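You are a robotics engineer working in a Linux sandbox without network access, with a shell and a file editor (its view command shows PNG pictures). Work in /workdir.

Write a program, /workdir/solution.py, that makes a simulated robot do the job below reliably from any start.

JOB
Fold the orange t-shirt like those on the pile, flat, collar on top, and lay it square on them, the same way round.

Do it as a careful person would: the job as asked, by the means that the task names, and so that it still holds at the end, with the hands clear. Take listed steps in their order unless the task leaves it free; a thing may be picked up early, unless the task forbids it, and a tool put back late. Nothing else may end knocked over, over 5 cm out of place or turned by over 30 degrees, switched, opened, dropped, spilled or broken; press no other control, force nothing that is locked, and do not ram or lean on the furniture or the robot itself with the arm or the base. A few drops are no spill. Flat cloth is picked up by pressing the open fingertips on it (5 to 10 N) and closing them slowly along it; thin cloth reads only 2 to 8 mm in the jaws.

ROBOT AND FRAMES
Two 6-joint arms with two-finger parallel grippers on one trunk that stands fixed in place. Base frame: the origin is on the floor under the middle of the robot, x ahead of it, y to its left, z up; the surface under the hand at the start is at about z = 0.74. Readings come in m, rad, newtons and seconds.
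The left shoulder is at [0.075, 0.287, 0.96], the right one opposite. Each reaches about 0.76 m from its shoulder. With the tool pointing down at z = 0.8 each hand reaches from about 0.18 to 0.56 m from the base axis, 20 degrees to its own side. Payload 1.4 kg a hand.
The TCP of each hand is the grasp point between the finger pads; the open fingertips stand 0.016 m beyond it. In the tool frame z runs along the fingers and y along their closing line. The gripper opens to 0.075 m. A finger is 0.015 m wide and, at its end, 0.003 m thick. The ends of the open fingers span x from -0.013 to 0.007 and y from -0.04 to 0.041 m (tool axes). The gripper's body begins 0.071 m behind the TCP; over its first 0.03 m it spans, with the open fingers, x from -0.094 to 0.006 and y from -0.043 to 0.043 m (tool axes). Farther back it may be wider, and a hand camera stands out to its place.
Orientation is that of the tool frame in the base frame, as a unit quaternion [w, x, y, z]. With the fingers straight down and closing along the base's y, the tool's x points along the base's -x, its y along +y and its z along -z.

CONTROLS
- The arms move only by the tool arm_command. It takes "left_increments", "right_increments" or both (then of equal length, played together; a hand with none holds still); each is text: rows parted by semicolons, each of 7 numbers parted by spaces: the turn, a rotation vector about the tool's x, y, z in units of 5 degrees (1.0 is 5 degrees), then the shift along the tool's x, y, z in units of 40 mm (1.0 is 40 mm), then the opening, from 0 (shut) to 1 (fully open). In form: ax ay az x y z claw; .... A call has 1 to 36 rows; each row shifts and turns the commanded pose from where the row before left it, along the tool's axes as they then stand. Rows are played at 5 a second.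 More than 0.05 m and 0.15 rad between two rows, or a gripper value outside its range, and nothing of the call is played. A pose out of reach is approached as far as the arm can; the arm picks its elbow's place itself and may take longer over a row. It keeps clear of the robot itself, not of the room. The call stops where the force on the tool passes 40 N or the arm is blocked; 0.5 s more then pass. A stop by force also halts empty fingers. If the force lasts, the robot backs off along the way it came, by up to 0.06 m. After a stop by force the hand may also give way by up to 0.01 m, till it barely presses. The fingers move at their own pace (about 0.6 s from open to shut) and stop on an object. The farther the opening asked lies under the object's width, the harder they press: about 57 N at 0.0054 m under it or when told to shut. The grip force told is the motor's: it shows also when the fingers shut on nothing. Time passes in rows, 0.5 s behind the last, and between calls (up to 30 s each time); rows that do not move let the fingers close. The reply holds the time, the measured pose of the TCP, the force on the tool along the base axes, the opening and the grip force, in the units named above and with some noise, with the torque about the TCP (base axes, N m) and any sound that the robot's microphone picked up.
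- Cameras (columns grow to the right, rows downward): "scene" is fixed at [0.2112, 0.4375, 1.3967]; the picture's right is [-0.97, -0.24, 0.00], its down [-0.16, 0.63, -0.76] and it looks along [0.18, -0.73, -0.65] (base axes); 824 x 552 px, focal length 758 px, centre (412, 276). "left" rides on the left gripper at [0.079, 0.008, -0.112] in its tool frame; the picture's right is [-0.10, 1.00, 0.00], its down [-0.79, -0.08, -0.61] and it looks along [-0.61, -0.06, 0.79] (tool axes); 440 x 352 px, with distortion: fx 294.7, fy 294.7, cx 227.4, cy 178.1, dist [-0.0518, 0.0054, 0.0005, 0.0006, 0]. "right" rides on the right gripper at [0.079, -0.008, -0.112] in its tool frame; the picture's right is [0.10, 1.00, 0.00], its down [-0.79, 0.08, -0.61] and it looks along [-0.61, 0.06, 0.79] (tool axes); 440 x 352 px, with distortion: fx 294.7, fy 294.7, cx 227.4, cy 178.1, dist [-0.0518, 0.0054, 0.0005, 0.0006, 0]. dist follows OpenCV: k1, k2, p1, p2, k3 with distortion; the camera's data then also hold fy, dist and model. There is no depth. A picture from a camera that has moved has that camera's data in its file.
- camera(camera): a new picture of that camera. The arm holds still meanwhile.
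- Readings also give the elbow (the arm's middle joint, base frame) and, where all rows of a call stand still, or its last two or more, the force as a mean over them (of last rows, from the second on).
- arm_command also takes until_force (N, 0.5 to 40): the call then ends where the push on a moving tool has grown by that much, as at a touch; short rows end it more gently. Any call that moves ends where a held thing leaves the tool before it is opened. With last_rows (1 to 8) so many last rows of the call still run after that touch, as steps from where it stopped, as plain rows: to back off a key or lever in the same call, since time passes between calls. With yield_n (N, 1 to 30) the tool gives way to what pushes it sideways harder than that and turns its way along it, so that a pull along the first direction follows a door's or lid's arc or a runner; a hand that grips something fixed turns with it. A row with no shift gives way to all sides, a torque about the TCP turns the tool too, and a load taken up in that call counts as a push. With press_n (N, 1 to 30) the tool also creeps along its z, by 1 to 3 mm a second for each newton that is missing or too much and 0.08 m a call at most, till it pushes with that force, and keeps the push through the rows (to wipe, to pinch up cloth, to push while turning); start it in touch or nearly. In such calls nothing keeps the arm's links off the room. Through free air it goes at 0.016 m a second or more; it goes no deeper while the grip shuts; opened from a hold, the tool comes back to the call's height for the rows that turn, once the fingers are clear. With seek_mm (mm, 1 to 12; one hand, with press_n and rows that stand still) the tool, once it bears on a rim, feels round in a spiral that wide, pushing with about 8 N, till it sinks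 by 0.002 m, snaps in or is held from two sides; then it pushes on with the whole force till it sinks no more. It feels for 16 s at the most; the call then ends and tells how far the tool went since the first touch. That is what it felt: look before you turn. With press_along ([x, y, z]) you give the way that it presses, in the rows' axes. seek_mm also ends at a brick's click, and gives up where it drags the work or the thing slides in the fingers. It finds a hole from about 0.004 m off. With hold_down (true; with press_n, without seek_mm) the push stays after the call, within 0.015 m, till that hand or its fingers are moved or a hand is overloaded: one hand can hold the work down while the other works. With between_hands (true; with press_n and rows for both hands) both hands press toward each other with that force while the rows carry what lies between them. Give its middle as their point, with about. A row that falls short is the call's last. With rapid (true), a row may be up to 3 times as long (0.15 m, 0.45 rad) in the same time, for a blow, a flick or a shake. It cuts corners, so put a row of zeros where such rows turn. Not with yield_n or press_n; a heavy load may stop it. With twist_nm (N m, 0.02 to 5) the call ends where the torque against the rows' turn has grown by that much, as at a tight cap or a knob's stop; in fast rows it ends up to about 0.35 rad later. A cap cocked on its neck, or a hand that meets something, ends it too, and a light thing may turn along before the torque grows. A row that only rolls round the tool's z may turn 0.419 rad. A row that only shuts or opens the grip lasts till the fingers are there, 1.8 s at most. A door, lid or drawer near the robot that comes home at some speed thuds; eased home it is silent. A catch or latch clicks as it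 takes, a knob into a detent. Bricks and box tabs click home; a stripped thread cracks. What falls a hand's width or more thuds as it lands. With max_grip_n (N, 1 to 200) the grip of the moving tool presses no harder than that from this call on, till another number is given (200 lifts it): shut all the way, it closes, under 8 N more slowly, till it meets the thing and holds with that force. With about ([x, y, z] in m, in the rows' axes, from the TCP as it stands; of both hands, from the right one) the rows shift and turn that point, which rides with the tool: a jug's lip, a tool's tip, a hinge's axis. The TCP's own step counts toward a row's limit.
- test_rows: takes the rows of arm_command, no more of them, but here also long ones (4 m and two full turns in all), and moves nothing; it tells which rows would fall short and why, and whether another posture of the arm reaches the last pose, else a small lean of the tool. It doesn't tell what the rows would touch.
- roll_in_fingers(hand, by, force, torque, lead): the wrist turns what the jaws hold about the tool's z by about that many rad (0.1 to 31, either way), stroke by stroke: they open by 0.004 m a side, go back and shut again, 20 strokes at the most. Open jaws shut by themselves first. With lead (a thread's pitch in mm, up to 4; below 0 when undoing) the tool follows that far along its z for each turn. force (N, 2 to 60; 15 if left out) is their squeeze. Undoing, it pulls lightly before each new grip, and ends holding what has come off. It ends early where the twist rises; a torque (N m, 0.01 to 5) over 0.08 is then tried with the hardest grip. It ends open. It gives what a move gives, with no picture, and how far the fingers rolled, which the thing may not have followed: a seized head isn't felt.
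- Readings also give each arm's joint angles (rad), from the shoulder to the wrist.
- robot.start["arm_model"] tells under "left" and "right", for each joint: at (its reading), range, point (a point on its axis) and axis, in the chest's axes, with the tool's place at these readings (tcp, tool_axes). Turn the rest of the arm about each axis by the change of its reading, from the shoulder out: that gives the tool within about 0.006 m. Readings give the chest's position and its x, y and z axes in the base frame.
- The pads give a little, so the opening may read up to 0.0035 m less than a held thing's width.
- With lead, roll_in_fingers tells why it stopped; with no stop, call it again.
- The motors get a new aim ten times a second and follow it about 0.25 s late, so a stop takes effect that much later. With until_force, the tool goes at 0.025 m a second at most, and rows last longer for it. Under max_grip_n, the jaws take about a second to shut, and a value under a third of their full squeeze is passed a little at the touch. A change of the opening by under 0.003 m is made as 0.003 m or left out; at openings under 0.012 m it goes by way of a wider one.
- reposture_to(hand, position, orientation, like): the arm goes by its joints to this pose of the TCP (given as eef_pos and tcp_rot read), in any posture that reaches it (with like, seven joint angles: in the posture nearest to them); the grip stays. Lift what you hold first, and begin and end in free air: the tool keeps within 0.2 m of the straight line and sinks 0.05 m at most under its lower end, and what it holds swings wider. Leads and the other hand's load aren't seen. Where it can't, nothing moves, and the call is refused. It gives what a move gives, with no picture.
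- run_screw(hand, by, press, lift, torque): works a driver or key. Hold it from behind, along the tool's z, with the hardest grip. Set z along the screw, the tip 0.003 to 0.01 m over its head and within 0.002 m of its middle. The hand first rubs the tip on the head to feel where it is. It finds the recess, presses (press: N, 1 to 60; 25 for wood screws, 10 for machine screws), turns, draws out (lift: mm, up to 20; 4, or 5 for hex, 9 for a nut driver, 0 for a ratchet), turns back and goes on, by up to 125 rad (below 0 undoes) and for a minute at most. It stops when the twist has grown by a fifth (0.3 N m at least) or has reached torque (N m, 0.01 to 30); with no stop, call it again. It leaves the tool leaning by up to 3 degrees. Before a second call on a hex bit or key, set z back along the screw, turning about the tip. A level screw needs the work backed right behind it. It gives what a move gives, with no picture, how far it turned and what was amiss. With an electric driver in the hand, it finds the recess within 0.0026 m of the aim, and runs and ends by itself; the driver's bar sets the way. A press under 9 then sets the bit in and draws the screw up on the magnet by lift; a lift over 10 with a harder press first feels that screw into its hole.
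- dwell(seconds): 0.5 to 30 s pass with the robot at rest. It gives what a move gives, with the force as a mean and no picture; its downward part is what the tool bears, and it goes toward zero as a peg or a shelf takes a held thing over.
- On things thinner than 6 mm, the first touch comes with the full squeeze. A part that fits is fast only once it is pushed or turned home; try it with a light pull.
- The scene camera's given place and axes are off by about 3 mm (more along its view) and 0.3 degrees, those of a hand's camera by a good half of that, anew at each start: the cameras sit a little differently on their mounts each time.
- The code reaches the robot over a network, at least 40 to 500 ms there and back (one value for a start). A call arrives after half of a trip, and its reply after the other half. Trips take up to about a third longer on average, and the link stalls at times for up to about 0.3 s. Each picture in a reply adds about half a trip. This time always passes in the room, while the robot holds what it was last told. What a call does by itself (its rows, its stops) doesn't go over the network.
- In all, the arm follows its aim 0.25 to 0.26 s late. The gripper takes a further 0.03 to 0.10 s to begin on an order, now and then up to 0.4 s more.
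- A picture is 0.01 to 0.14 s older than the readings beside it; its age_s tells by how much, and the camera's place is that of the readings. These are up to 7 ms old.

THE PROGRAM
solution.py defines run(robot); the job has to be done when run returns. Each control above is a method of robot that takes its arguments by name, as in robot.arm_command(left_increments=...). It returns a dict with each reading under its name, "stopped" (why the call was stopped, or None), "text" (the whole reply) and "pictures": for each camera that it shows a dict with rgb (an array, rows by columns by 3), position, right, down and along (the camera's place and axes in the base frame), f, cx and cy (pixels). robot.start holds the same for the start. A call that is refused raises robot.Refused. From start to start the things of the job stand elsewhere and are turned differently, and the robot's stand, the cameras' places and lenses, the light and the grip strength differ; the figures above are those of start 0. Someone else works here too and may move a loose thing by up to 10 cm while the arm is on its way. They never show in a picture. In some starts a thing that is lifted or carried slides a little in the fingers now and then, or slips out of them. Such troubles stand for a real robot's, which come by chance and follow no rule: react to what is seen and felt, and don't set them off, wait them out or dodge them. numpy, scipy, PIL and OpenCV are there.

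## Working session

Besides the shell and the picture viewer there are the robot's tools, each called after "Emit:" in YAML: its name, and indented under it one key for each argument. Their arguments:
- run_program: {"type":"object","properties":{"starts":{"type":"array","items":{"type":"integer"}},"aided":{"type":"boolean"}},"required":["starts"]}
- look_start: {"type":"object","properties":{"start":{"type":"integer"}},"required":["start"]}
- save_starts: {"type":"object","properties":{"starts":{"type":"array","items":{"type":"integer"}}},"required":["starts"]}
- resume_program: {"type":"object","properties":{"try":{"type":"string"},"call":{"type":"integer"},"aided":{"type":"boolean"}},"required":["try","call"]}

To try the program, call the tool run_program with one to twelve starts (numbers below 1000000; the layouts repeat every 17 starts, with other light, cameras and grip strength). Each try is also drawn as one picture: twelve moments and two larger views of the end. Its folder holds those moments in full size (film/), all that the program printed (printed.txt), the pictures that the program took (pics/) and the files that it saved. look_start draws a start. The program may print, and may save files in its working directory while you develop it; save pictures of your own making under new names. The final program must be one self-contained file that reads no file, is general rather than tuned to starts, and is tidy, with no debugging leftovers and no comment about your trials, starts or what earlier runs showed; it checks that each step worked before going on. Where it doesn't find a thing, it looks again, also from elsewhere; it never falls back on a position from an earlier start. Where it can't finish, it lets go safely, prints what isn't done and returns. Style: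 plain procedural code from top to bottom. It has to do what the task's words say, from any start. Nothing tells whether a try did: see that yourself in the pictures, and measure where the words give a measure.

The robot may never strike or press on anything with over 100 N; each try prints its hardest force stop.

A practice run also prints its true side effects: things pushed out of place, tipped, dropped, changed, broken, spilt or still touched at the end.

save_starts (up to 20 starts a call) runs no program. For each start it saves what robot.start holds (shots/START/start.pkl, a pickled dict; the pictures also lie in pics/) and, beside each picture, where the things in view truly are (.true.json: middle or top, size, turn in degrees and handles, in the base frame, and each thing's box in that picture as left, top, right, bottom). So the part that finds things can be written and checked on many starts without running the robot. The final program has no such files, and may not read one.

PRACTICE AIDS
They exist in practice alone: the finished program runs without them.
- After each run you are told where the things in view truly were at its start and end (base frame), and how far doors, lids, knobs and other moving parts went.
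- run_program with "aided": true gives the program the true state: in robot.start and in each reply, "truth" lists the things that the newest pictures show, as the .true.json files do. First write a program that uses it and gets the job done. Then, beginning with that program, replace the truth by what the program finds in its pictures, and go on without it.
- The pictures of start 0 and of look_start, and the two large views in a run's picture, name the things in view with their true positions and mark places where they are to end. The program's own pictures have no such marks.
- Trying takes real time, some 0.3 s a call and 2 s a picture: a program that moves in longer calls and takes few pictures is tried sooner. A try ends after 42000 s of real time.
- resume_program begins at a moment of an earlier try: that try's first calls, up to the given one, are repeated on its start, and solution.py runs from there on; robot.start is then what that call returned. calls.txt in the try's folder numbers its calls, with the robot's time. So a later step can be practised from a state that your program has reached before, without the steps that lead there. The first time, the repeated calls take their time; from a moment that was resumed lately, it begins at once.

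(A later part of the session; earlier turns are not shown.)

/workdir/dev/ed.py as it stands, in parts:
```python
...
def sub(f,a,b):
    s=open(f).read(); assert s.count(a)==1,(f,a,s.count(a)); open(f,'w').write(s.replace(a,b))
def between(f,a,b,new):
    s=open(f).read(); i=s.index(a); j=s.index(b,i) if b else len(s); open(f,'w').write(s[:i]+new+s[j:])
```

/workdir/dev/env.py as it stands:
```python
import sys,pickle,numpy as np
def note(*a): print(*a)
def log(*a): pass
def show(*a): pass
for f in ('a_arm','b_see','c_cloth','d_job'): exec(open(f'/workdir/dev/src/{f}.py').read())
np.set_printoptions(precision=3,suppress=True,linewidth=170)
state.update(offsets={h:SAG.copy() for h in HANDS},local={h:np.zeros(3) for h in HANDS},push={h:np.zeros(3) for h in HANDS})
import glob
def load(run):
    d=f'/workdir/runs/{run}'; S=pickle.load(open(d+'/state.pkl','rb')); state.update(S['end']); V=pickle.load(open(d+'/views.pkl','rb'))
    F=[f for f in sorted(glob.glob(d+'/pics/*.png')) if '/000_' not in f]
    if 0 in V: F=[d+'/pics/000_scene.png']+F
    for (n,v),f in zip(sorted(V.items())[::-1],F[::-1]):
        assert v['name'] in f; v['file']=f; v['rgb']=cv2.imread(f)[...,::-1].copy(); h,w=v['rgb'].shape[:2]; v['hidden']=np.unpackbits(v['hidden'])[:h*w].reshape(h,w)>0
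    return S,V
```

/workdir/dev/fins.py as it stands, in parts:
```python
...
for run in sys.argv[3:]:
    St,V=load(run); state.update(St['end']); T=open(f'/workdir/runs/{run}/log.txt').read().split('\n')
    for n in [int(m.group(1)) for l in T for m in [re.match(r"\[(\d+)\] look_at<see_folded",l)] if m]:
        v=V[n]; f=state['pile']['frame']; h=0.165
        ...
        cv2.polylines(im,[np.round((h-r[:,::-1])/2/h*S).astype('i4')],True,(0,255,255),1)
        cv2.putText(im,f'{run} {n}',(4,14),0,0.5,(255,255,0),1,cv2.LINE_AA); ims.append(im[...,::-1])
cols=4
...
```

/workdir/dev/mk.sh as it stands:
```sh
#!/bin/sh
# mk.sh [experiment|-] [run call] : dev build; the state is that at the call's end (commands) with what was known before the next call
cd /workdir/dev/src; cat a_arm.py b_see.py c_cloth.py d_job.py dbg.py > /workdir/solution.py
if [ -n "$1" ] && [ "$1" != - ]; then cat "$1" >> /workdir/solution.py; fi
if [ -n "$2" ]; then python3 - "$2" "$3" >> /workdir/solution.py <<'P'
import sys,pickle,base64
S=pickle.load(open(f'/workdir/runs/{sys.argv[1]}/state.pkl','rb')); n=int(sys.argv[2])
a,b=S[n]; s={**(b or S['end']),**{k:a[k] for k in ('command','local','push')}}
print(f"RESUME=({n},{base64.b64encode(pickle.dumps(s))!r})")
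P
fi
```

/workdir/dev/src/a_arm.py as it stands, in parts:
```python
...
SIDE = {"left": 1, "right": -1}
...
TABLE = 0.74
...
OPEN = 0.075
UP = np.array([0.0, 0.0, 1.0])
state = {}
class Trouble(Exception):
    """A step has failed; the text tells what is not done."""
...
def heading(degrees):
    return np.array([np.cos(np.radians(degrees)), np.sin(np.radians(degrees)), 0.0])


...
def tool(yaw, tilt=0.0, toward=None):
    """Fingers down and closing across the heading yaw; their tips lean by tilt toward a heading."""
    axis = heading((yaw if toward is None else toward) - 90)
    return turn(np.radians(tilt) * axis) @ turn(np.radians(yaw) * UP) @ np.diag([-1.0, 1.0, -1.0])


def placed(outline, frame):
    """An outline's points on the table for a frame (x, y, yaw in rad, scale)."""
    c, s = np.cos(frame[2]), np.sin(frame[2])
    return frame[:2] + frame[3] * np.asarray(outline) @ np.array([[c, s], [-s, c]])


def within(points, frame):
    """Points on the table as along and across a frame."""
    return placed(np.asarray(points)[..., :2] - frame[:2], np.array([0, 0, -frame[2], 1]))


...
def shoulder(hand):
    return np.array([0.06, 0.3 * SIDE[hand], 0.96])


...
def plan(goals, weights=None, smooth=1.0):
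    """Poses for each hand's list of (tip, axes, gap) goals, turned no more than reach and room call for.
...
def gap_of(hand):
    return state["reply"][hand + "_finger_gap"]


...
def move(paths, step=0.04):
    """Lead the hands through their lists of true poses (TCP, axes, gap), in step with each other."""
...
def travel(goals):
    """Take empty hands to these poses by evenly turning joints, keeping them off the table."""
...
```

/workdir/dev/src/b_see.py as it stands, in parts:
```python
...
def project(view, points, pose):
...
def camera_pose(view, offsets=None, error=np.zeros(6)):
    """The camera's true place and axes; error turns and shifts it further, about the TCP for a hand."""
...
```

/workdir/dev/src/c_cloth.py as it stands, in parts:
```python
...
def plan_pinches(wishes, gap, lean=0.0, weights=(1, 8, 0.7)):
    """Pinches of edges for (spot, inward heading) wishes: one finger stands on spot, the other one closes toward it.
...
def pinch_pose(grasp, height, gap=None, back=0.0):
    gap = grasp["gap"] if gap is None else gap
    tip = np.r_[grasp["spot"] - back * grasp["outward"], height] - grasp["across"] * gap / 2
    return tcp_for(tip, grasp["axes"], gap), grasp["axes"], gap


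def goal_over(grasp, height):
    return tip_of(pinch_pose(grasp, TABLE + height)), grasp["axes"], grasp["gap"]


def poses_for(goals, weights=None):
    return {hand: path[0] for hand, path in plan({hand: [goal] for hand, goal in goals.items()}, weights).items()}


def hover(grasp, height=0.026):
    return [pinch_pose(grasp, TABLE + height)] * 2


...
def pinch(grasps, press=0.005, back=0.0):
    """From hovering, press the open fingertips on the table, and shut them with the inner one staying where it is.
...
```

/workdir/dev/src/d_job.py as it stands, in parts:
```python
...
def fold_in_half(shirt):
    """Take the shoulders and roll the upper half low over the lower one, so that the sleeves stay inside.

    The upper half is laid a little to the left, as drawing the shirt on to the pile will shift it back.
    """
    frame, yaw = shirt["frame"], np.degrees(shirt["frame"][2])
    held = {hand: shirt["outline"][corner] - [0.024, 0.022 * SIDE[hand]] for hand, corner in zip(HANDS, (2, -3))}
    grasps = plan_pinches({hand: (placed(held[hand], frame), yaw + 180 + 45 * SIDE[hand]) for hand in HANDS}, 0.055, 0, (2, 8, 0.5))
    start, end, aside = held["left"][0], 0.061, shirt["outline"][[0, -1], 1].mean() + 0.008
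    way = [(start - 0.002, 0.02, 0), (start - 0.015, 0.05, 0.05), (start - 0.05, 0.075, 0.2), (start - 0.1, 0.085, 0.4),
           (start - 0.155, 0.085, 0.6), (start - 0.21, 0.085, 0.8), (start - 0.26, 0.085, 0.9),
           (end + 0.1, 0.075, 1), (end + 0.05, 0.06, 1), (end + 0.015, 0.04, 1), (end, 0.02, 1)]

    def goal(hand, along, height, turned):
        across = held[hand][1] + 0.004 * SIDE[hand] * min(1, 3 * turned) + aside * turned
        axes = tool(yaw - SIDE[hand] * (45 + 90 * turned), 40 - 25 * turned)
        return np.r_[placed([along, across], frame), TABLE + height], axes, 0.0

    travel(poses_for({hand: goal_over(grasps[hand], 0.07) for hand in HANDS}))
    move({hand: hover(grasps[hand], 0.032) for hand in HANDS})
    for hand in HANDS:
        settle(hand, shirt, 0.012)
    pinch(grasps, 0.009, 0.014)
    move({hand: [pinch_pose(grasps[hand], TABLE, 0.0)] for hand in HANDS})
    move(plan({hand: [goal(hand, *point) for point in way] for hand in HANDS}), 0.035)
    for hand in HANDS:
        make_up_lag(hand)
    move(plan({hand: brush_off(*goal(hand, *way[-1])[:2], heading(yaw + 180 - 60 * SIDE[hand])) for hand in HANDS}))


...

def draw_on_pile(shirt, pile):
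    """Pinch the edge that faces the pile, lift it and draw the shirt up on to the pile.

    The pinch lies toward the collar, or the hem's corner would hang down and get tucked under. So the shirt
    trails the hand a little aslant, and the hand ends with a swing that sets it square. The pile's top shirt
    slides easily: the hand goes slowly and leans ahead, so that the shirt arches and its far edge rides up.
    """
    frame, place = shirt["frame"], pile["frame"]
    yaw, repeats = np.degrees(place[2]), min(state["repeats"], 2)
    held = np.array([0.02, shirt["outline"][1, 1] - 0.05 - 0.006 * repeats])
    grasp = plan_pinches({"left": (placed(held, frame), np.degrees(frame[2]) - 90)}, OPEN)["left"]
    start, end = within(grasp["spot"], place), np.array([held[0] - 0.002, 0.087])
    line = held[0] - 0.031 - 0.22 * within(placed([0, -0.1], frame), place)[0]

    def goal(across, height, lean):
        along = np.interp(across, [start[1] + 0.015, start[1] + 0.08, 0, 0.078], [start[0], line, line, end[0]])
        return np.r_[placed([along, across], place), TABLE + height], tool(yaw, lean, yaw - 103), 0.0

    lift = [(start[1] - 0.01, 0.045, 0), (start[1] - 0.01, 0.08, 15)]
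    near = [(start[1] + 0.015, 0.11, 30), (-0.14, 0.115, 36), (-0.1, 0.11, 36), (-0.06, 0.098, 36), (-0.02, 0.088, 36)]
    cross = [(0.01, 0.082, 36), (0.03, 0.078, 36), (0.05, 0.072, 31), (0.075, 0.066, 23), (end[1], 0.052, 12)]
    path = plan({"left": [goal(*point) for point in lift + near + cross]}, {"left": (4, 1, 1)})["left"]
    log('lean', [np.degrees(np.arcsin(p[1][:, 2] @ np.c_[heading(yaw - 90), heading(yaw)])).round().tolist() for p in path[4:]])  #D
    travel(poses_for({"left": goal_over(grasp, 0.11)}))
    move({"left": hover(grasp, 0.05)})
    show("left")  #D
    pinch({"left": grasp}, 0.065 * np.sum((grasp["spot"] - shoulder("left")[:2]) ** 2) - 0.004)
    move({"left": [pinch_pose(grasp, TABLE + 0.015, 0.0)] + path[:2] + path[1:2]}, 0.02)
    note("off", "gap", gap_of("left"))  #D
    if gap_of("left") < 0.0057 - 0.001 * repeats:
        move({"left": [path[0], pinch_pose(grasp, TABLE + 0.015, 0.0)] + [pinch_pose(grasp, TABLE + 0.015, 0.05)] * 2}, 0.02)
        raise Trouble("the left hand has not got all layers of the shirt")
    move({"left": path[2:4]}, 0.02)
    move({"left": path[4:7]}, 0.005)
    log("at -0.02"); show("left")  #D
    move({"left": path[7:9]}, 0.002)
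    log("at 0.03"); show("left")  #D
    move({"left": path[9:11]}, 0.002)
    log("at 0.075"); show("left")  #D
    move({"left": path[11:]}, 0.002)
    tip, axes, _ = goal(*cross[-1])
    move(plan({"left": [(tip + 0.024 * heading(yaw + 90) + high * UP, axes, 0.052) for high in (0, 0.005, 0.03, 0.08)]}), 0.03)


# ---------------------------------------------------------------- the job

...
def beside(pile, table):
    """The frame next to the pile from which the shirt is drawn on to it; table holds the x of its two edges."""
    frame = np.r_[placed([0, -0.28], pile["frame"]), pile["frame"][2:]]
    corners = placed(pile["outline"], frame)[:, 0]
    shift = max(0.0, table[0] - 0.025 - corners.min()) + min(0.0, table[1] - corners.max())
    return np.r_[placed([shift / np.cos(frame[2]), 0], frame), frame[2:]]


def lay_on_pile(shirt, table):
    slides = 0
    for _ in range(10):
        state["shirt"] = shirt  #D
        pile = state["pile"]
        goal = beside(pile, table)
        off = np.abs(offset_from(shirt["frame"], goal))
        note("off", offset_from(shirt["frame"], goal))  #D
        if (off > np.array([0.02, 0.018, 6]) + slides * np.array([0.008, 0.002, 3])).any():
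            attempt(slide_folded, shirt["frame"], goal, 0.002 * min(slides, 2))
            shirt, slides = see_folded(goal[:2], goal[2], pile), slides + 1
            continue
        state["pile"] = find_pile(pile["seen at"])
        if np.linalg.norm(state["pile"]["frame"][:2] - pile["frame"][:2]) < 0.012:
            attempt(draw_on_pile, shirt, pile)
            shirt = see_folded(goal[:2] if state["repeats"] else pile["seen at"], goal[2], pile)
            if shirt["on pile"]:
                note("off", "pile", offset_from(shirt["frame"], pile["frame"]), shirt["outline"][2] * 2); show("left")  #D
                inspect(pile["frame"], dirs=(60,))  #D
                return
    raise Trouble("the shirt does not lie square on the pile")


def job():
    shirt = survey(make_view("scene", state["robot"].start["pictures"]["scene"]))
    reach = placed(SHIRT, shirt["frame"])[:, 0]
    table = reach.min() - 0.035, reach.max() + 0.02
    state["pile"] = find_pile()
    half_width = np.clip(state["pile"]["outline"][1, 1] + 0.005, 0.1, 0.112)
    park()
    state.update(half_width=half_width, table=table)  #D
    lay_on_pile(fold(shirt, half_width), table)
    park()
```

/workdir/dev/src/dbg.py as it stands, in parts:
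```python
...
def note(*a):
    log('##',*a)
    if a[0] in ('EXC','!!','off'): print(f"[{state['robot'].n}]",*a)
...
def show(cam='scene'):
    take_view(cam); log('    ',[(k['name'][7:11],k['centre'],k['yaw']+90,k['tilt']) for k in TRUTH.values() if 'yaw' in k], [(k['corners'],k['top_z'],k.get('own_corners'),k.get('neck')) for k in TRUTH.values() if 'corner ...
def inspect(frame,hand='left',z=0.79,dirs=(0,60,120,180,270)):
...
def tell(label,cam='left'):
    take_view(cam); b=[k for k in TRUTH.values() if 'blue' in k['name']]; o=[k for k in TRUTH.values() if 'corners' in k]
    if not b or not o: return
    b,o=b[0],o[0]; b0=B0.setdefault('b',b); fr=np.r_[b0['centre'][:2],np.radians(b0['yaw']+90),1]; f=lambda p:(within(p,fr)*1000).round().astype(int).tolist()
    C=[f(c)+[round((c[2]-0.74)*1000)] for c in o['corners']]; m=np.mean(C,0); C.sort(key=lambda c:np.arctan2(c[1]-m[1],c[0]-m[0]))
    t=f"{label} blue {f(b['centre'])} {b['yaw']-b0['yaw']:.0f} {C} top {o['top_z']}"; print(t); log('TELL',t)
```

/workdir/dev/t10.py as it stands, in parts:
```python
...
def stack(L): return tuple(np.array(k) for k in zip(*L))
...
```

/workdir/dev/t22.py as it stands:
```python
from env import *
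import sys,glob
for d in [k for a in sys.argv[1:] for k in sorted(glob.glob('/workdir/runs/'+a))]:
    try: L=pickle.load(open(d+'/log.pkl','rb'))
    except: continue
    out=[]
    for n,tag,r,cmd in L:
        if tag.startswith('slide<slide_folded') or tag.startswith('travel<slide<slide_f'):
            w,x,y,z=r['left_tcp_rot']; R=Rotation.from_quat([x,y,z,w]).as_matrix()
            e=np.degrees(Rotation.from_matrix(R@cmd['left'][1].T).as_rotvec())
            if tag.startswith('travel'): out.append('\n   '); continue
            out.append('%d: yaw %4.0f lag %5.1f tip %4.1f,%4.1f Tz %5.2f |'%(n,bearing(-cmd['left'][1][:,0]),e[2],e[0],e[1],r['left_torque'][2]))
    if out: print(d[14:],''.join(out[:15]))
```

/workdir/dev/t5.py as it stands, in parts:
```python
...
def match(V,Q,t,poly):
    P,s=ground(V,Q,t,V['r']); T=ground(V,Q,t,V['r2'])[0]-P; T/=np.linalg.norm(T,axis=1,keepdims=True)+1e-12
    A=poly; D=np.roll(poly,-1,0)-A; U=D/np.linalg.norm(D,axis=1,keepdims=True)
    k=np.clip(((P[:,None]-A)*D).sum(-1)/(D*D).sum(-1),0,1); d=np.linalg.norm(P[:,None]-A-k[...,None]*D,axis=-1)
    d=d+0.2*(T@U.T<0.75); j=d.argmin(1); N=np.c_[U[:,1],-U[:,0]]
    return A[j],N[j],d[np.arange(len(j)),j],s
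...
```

View /tmp/f.png

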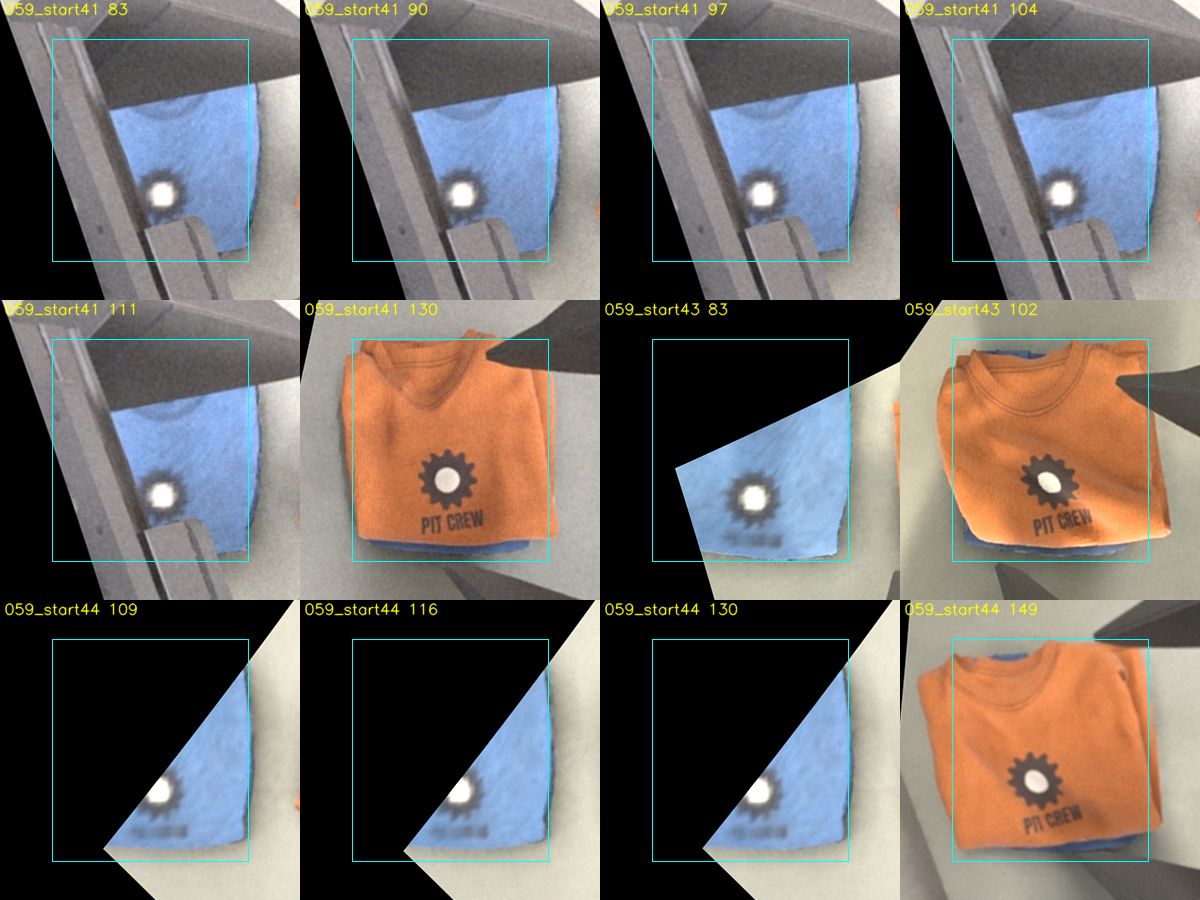

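```bash
cd /workdir/dev; python3 t22.py 059_start41 059_start44 059_start48 059_start21 059_start40 | cut -c1-260; cat > t27.py <<'P'
# t27.py out size run... : every see_folded view, rectified about the staging place
from env import *
import re
out,S=sys.argv[1],int(sys.argv[2]); ims=[]
for d in [k for a in sys.argv[3:] for k in sorted(glob.glob('/workdir/runs/'+a))]:
    run=d.split('/')[-1]; St,V=load(run); T=open(d+'/log.txt').read().split('\n')
    ns=[int(m.group(1)) for l in T for m in [re.match(r"\[(\d+)\] look_at<see_folded",l)] if m]
    for n in ns[:-1]:
        v=V[n]; f=beside(state['pile'],state['table']); h=0.17
        G=placed(np.stack(np.meshgrid(np.linspace(h,-h,S),np.linspace(h,-h,S),indexing='ij'),-1),f)
        pix=project(v,np.concatenate([G,np.full((S,S,1),0.752)],-1),camera_pose(v)).astype('f4'); im=cv2.remap(v['rgb'],pix[...,0],pix[...,1],cv2.INTER_CUBIC)
        im=np.clip(im*(235.0/np.percentile(im,98)),0,255).astype('u1')
        cv2.putText(im,f'{run} {n}',(4,14),0,0.5,(255,255,0),1,cv2.LINE_AA); ims.append(im[...,::-1])
cols=5; rows=[np.hstack(ims[i:i+cols]) for i in range(0,len(ims),cols)]; W=max(r.shape[1] for r in rows)
cv2.imwrite(out,np.vstack([np.pad(r,((0,0),(0,W-r.shape[1]),(0,0))) for r in rows]))
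P
python3 t27.py /tmp/f.png 300 059_start41 059_start43 059_start44 059_start22 059_start47 059_start34 059_start40
```

```text
059_start41 
   78: yaw -149 lag   0.2 tip  0.2, 0.4 Tz  0.04 |79: yaw -149 lag  -0.0 tip  1.2, 0.3 Tz -0.09 |80: yaw   29 lag   2.1 tip -2.7, 2.4 Tz  0.11 |81: yaw   29 lag   0.1 tip -0.9,-0.9 Tz  0.03 |
   85: yaw  -28 lag   0.2 tip -0.3, 0.3 Tz  0.05 |86: yaw  -28 lag   0.2 tip  0.5, 1.0 Tz -0.02 |87: yaw    1 lag   1.4 tip -1.3, 0.2 Tz  0.00 |88: yaw    1 lag   0.2 tip -0.7,-0.7 Tz  0.06 |
   92: yaw  -23 lag   0.3 tip -0.6, 0.2 Tz  0.05 |93: yaw  -23 lag   0.2 tip  0.4, 1.0 Tz -0.07 |94: yaw    1 lag   1.3 tip -1.3, 0.0 Tz -0.03 |95: yaw    1 lag   0.3 tip -0.8,-0.9 Tz  0.03 |
059_start44 
   104: yaw -147 lag   0.6 tip -0.4, 0.2 Tz  0.03 |105: yaw -147 lag   0.7 tip  0.7, 0.3 Tz  0.04 |106: yaw   16 lag   2.7 tip -1.8, 2.5 Tz  0.10 |107: yaw   16 lag   0.8 tip -1.0,-1.1 Tz  0.03 |
   111: yaw  -35 lag  -0.2 tip  0.2,-0.3 Tz -0.02 |112: yaw  -35 lag  -0.3 tip  0.6, 0.7 Tz -0.06 |113: yaw  -17 lag   1.2 tip  0.0, 1.7 Tz  0.09 |114: yaw  -17 lag   0.6 tip -1.1,-1.0 Tz  0.03 |
059_start48 
   101: yaw -141 lag   0.1 tip -0.1, 0.4 Tz  0.00 |102: yaw -141 lag   0.0 tip  0.4, 0.4 Tz -0.05 |103: yaw   31 lag   1.4 tip -2.2, 1.4 Tz  0.07 |104: yaw   31 lag   0.1 tip -0.8,-0.8 Tz  0.03 |
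   108: yaw  -37 lag   0.2 tip -0.1, 0.3 Tz  0.02 |109: yaw  -37 lag   0.1 tip  0.5, 1.3 Tz  0.03 |110: yaw   -7 lag   1.2 tip -0.6, 2.4 Tz  0.09 |111: yaw   -7 lag  -0.1 tip -0.8,-0.7 Tz  0.00 |
059_start21 
   101: yaw -142 lag   0.3 tip -0.3, 0.3 Tz  0.01 |102: yaw -142 lag   0.3 tip  0.9, 0.3 Tz -0.12 |103: yaw   36 lag   2.8 tip -4.5, 2.8 Tz  0.15 |104: yaw   36 lag   0.2 tip -0.5,-1.0 Tz  0.03 |
   108: yaw   -7 lag  -0.8 tip  0.3, 0.1 Tz -0.01 |109: yaw   -7 lag  -0.8 tip  0.5, 1.2 Tz -0.04 |110: yaw    5 lag   1.5 tip -0.4, 1.2 Tz  0.09 |111: yaw    5 lag   0.4 tip -0.4,-0.3 Tz  0.02 |
059_start40 
   80: yaw -145 lag   0.5 tip -0.3, 0.3 Tz -0.02 |81: yaw -145 lag   0.5 tip  0.7, 0.8 Tz -0.03 |82: yaw   12 lag   2.6 tip -1.9, 1.7 Tz  0.11 |83: yaw   12 lag   0.1 tip -0.6,-0.6 Tz  0.02 |
```

View /tmp/f.png

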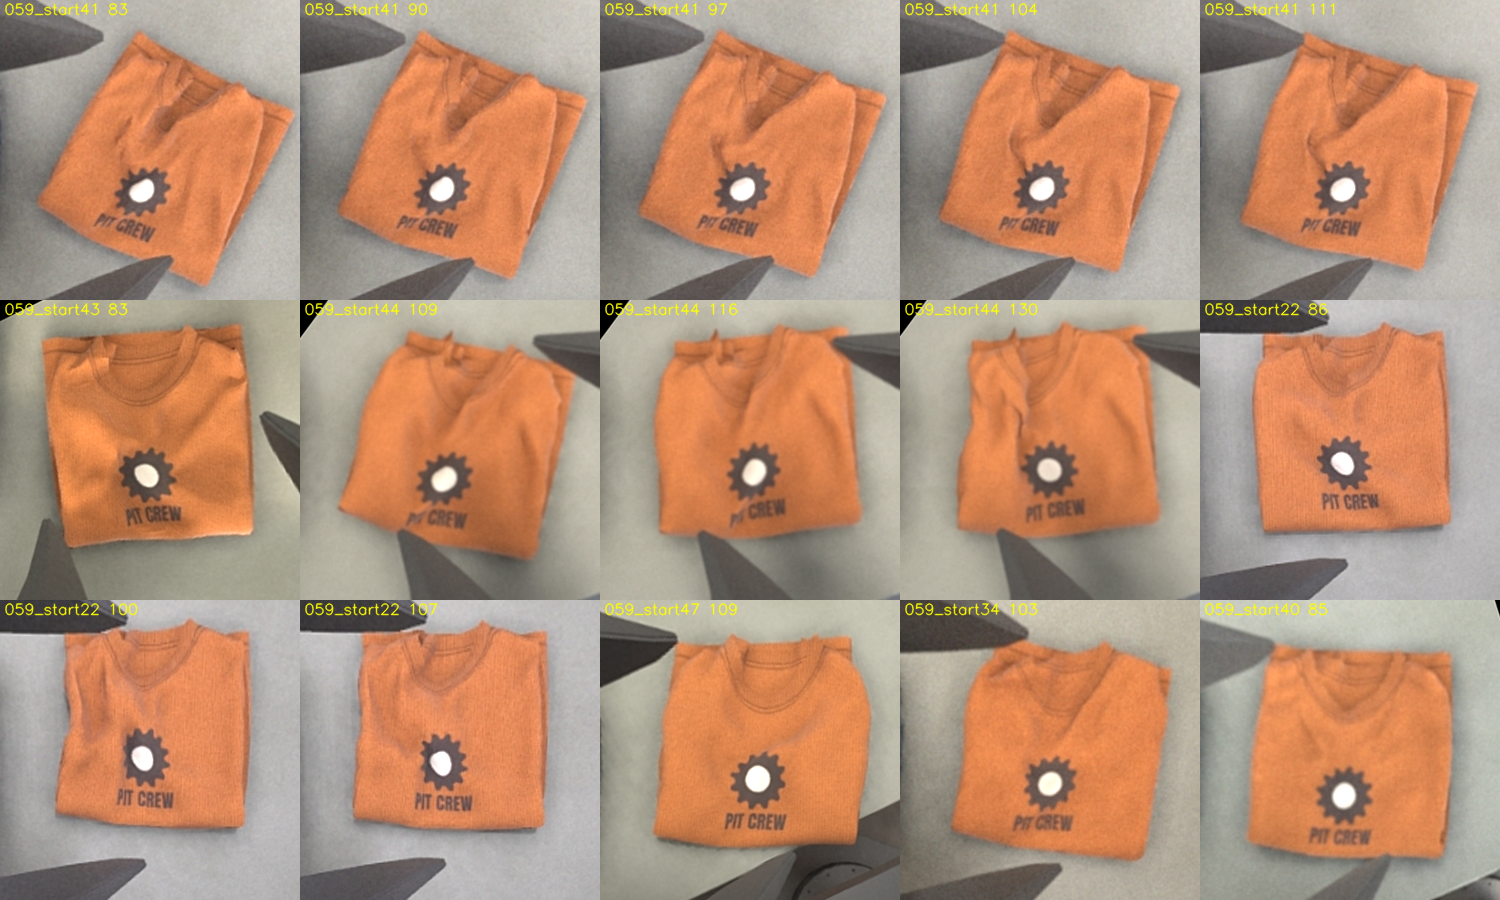

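```bash
cd /workdir/dev; python3 - <<'P'
import glob,pickle,re
n=0
for d in sorted(glob.glob('/workdir/runs/*')):
    k=int(d.split('/')[-1][:3])
    if k<28: continue
    try: L=pickle.load(open(d+'/log.pkl','rb'))
    except: continue
    n+=1
    for i,x in enumerate(L):
        r=x[2]
        if r.get('stopped'):
            prev=[y[2] for y in L[:i] if 'left_finger_gap' in y[2]][-1]
            print(d[14:],x[0],x[1][:28],str(r['stopped'])[:48],prev['left_finger_gap'],prev['right_finger_gap'],'->',r['left_finger_gap'],r['right_finger_gap'])
print(n)
P
```

```text
031_start6 202 pinch<draw_on_pile<attempt stopped in row 3 (left hand): the force on the t 0.07 0.075 -> 0.07 0.075
031_start6 215 pinch<draw_on_pile<attempt stopped in row 4 (left hand): the force on the t 0.07 0.075 -> 0.07 0.075
031_start6 228 pinch<draw_on_pile<attempt stopped in row 3 (left hand): the force on the t 0.07 0.075 -> 0.07 0.075
031_start6 241 pinch<draw_on_pile<attempt stopped in row 3 (left hand): the force on the t 0.07 0.075 -> 0.07 0.075
031_start6 254 pinch<draw_on_pile<attempt stopped in row 3 (left hand): the force on the t 0.07 0.075 -> 0.07 0.075
031_start9 41 fold_side<attempt<fold stopped in row 7 (right hand): the held thing le 0.0422 0.0014 -> 0.0422 0.0
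041_start9 149 let_go<attempt<fold stopped in row 1 (left hand): the force on the t 0.0 0.0017 -> 0.0272 0.0017
042_start22 70 fold_in_half<attempt<fold stopped in row 6 (right hand): the arm was block 0.0024 0.0022 -> 0.0144 0.0141
059_start33 69 fold_in_half<attempt<fold stopped in row 4 (right hand): the held thing le 0.0017 0.0 -> 0.0017 0.0
059_start42 68 fold_in_half<attempt<fold stopped in row 5 (left hand): the held thing lef 0.0017 0.0025 -> 0.0 0.0023
059_start48 87 fold_in_half<attempt<fold stopped in row 17 (right hand): the held thing l 0.0014 0.0017 -> 0.0014 0.0
91
```

```bash
cd /workdir/dev; cp -r src old/src_059; cat ed.py; python3 - <<'P'
from ed import *
between(D,'def draw_on_pile(shirt, pile):','# ---------------------------------------------------------------- the job','''def draw_on_pile(shirt, pile):
    """Pinch the edge that faces the pile, lift it and draw the shirt up on to the pile.

    The pinch lies toward the collar, or the hem's corner would hang down and get tucked under; so the shirt trails
    the hand a little aslant. Upright fingers keep the edge stiff. The hand is highest while the far edge climbs,
    which would else catch on the pile's top shirt and push it along.
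    """
    frame, place = shirt["frame"], pile["frame"]
    yaw, repeats = np.degrees(place[2]), min(state["repeats"], 2)
    held = np.array([0.02, shirt["outline"][1, 1] - 0.05 - 0.006 * repeats])
    grasp = plan_pinches({"left": (placed(held, frame), np.degrees(frame[2]) - 90)}, OPEN)["left"]
    start, end = within(grasp["spot"], place), held + [-0.004, 0.028]
    line = end[0] - 0.02 - 0.22 * within(placed([0, -0.1], frame), place)[0]

    def goal(across, height):
        along = np.interp(across, [start[1] + 0.015, start[1] + 0.08, 0, end[1]], [start[0], line, line, end[0]])
        return np.r_[placed([along, across], place), TABLE + height], tool(yaw), 0.0

    lift = [(start[1] - 0.01, 0.045), (start[1] - 0.01, 0.08)]
    near = [(start[1] + 0.015, 0.115), (-0.14, 0.12), (-0.1, 0.12), (-0.05, 0.12)]
    cross = [(end[1] - short, height) for short, height in (
        (0.1, 0.13), (0.073, 0.145), (0.048, 0.145), (0.033, 0.125), (0.017, 0.095), (0.006, 0.07), (0, 0.052))]
    path = plan({"left": [goal(*point) for point in lift + near + cross]}, {"left": (4, 1, 1)})["left"]
    travel(poses_for({"left": goal_over(grasp, 0.11)}))
    move({"left": hover(grasp, 0.05)})
    tell("start")  #D
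    pinch({"left": grasp}, 0.065 * np.sum((grasp["spot"] - shoulder("left")[:2]) ** 2) - 0.004)
    move({"left": [pinch_pose(grasp, TABLE + 0.015, 0.0)] + path[:2] + path[1:2]}, 0.02)
    note("off", "gap", gap_of("left"))  #D
    if gap_of("left") < 0.0057 - 0.001 * repeats:
        move({"left": [path[0], pinch_pose(grasp, TABLE + 0.015, 0.0)] + [pinch_pose(grasp, TABLE + 0.015, 0.05)] * 2}, 0.02)
        raise Trouble("the left hand has not got all layers of the shirt")
    move({"left": path[2:6]}, 0.012)
    move({"left": path[6:9]}, 0.004)
    tell("high")  #D
    move({"left": path[9:]}, 0.005)
    tip, axes, _ = goal(*cross[-1])
    move(plan({"left": [(tip + 0.024 * heading(yaw + 90) + high * UP, axes, 0.052) for high in (0, 0.005, 0.03, 0.08)]}), 0.03)


''')
sub(D,'[0.024, 0.022 * SIDE[hand]]','[0.018, 0.032 * SIDE[hand]]')
sub(D,'held["left"][0], 0.061,','held["left"][0], 0.06,')
sub(D,'np.clip(state["pile"]["outline"][1, 1] + 0.005, 0.1, 0.112)','np.clip(state["pile"]["outline"][1, 1] + 0.002, 0.1, 0.11)')
sub(D,'np.array([0.02, 0.018, 6]) + slides * np.array([0.008, 0.002, 3])','np.array([0.02, 0.018, 5]) + slides * np.array([0.01, 0.004, 7])')
sub(D,'''shirt["outline"][2] * 2); show("left")  #D
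                inspect(pile["frame"], dirs=(60,))  #D''','''shirt["outline"][2] * 2); tell("end")  #D''')
sub(D,'''    pinch(grasps, 0.009, 0.014)
''','''    pinch(grasps, 0.009, 0.014)
    note("off", "shoulders", gap_of("left"), gap_of("right"))  #D
''')
P
./mk.sh; time python3 fake.py 2>&1 | tail -20 | cut -c1-200
```

```text
A,B,C,D,G=('/workdir/dev/src/'+k for k in('a_arm.py','b_see.py','c_cloth.py','d_job.py','dbg.py'))
def sub(f,a,b):
    s=open(f).read(); assert s.count(a)==1,(f,a,s.count(a)); open(f,'w').write(s.replace(a,b))
def between(f,a,b,new):
    s=open(f).read(); i=s.index(a); j=s.index(b,i) if b else len(s); open(f,'w').write(s[:i]+new+s[j:])
0 folded t=210 {}
1 folded t=206 {}
2 folded t=200 {}
3 folded t=208 {'r1': (0.005, 42)}
4 folded t=221 {'r1': (0.005, 20), 'wall': (0.009, 105)}
5 folded t=206 {}
6 folded t=207 {}
7 folded t=204 {}
8 folded t=200 {}
9 folded t=200 {'r1': (0.004, 40)}
10 folded t=226 {}
11 folded t=202 {'r1': (0.004, 42)}
12 folded t=205 {}
13 folded t=209 {'r1': (0.005, 42)}
14 folded t=206 {}
15 folded t=209 {'r1': (0.005, 20)}
16 folded t=207 {}
real	1m40.695s
user	1m50.574s
sys	0m0.966s
```

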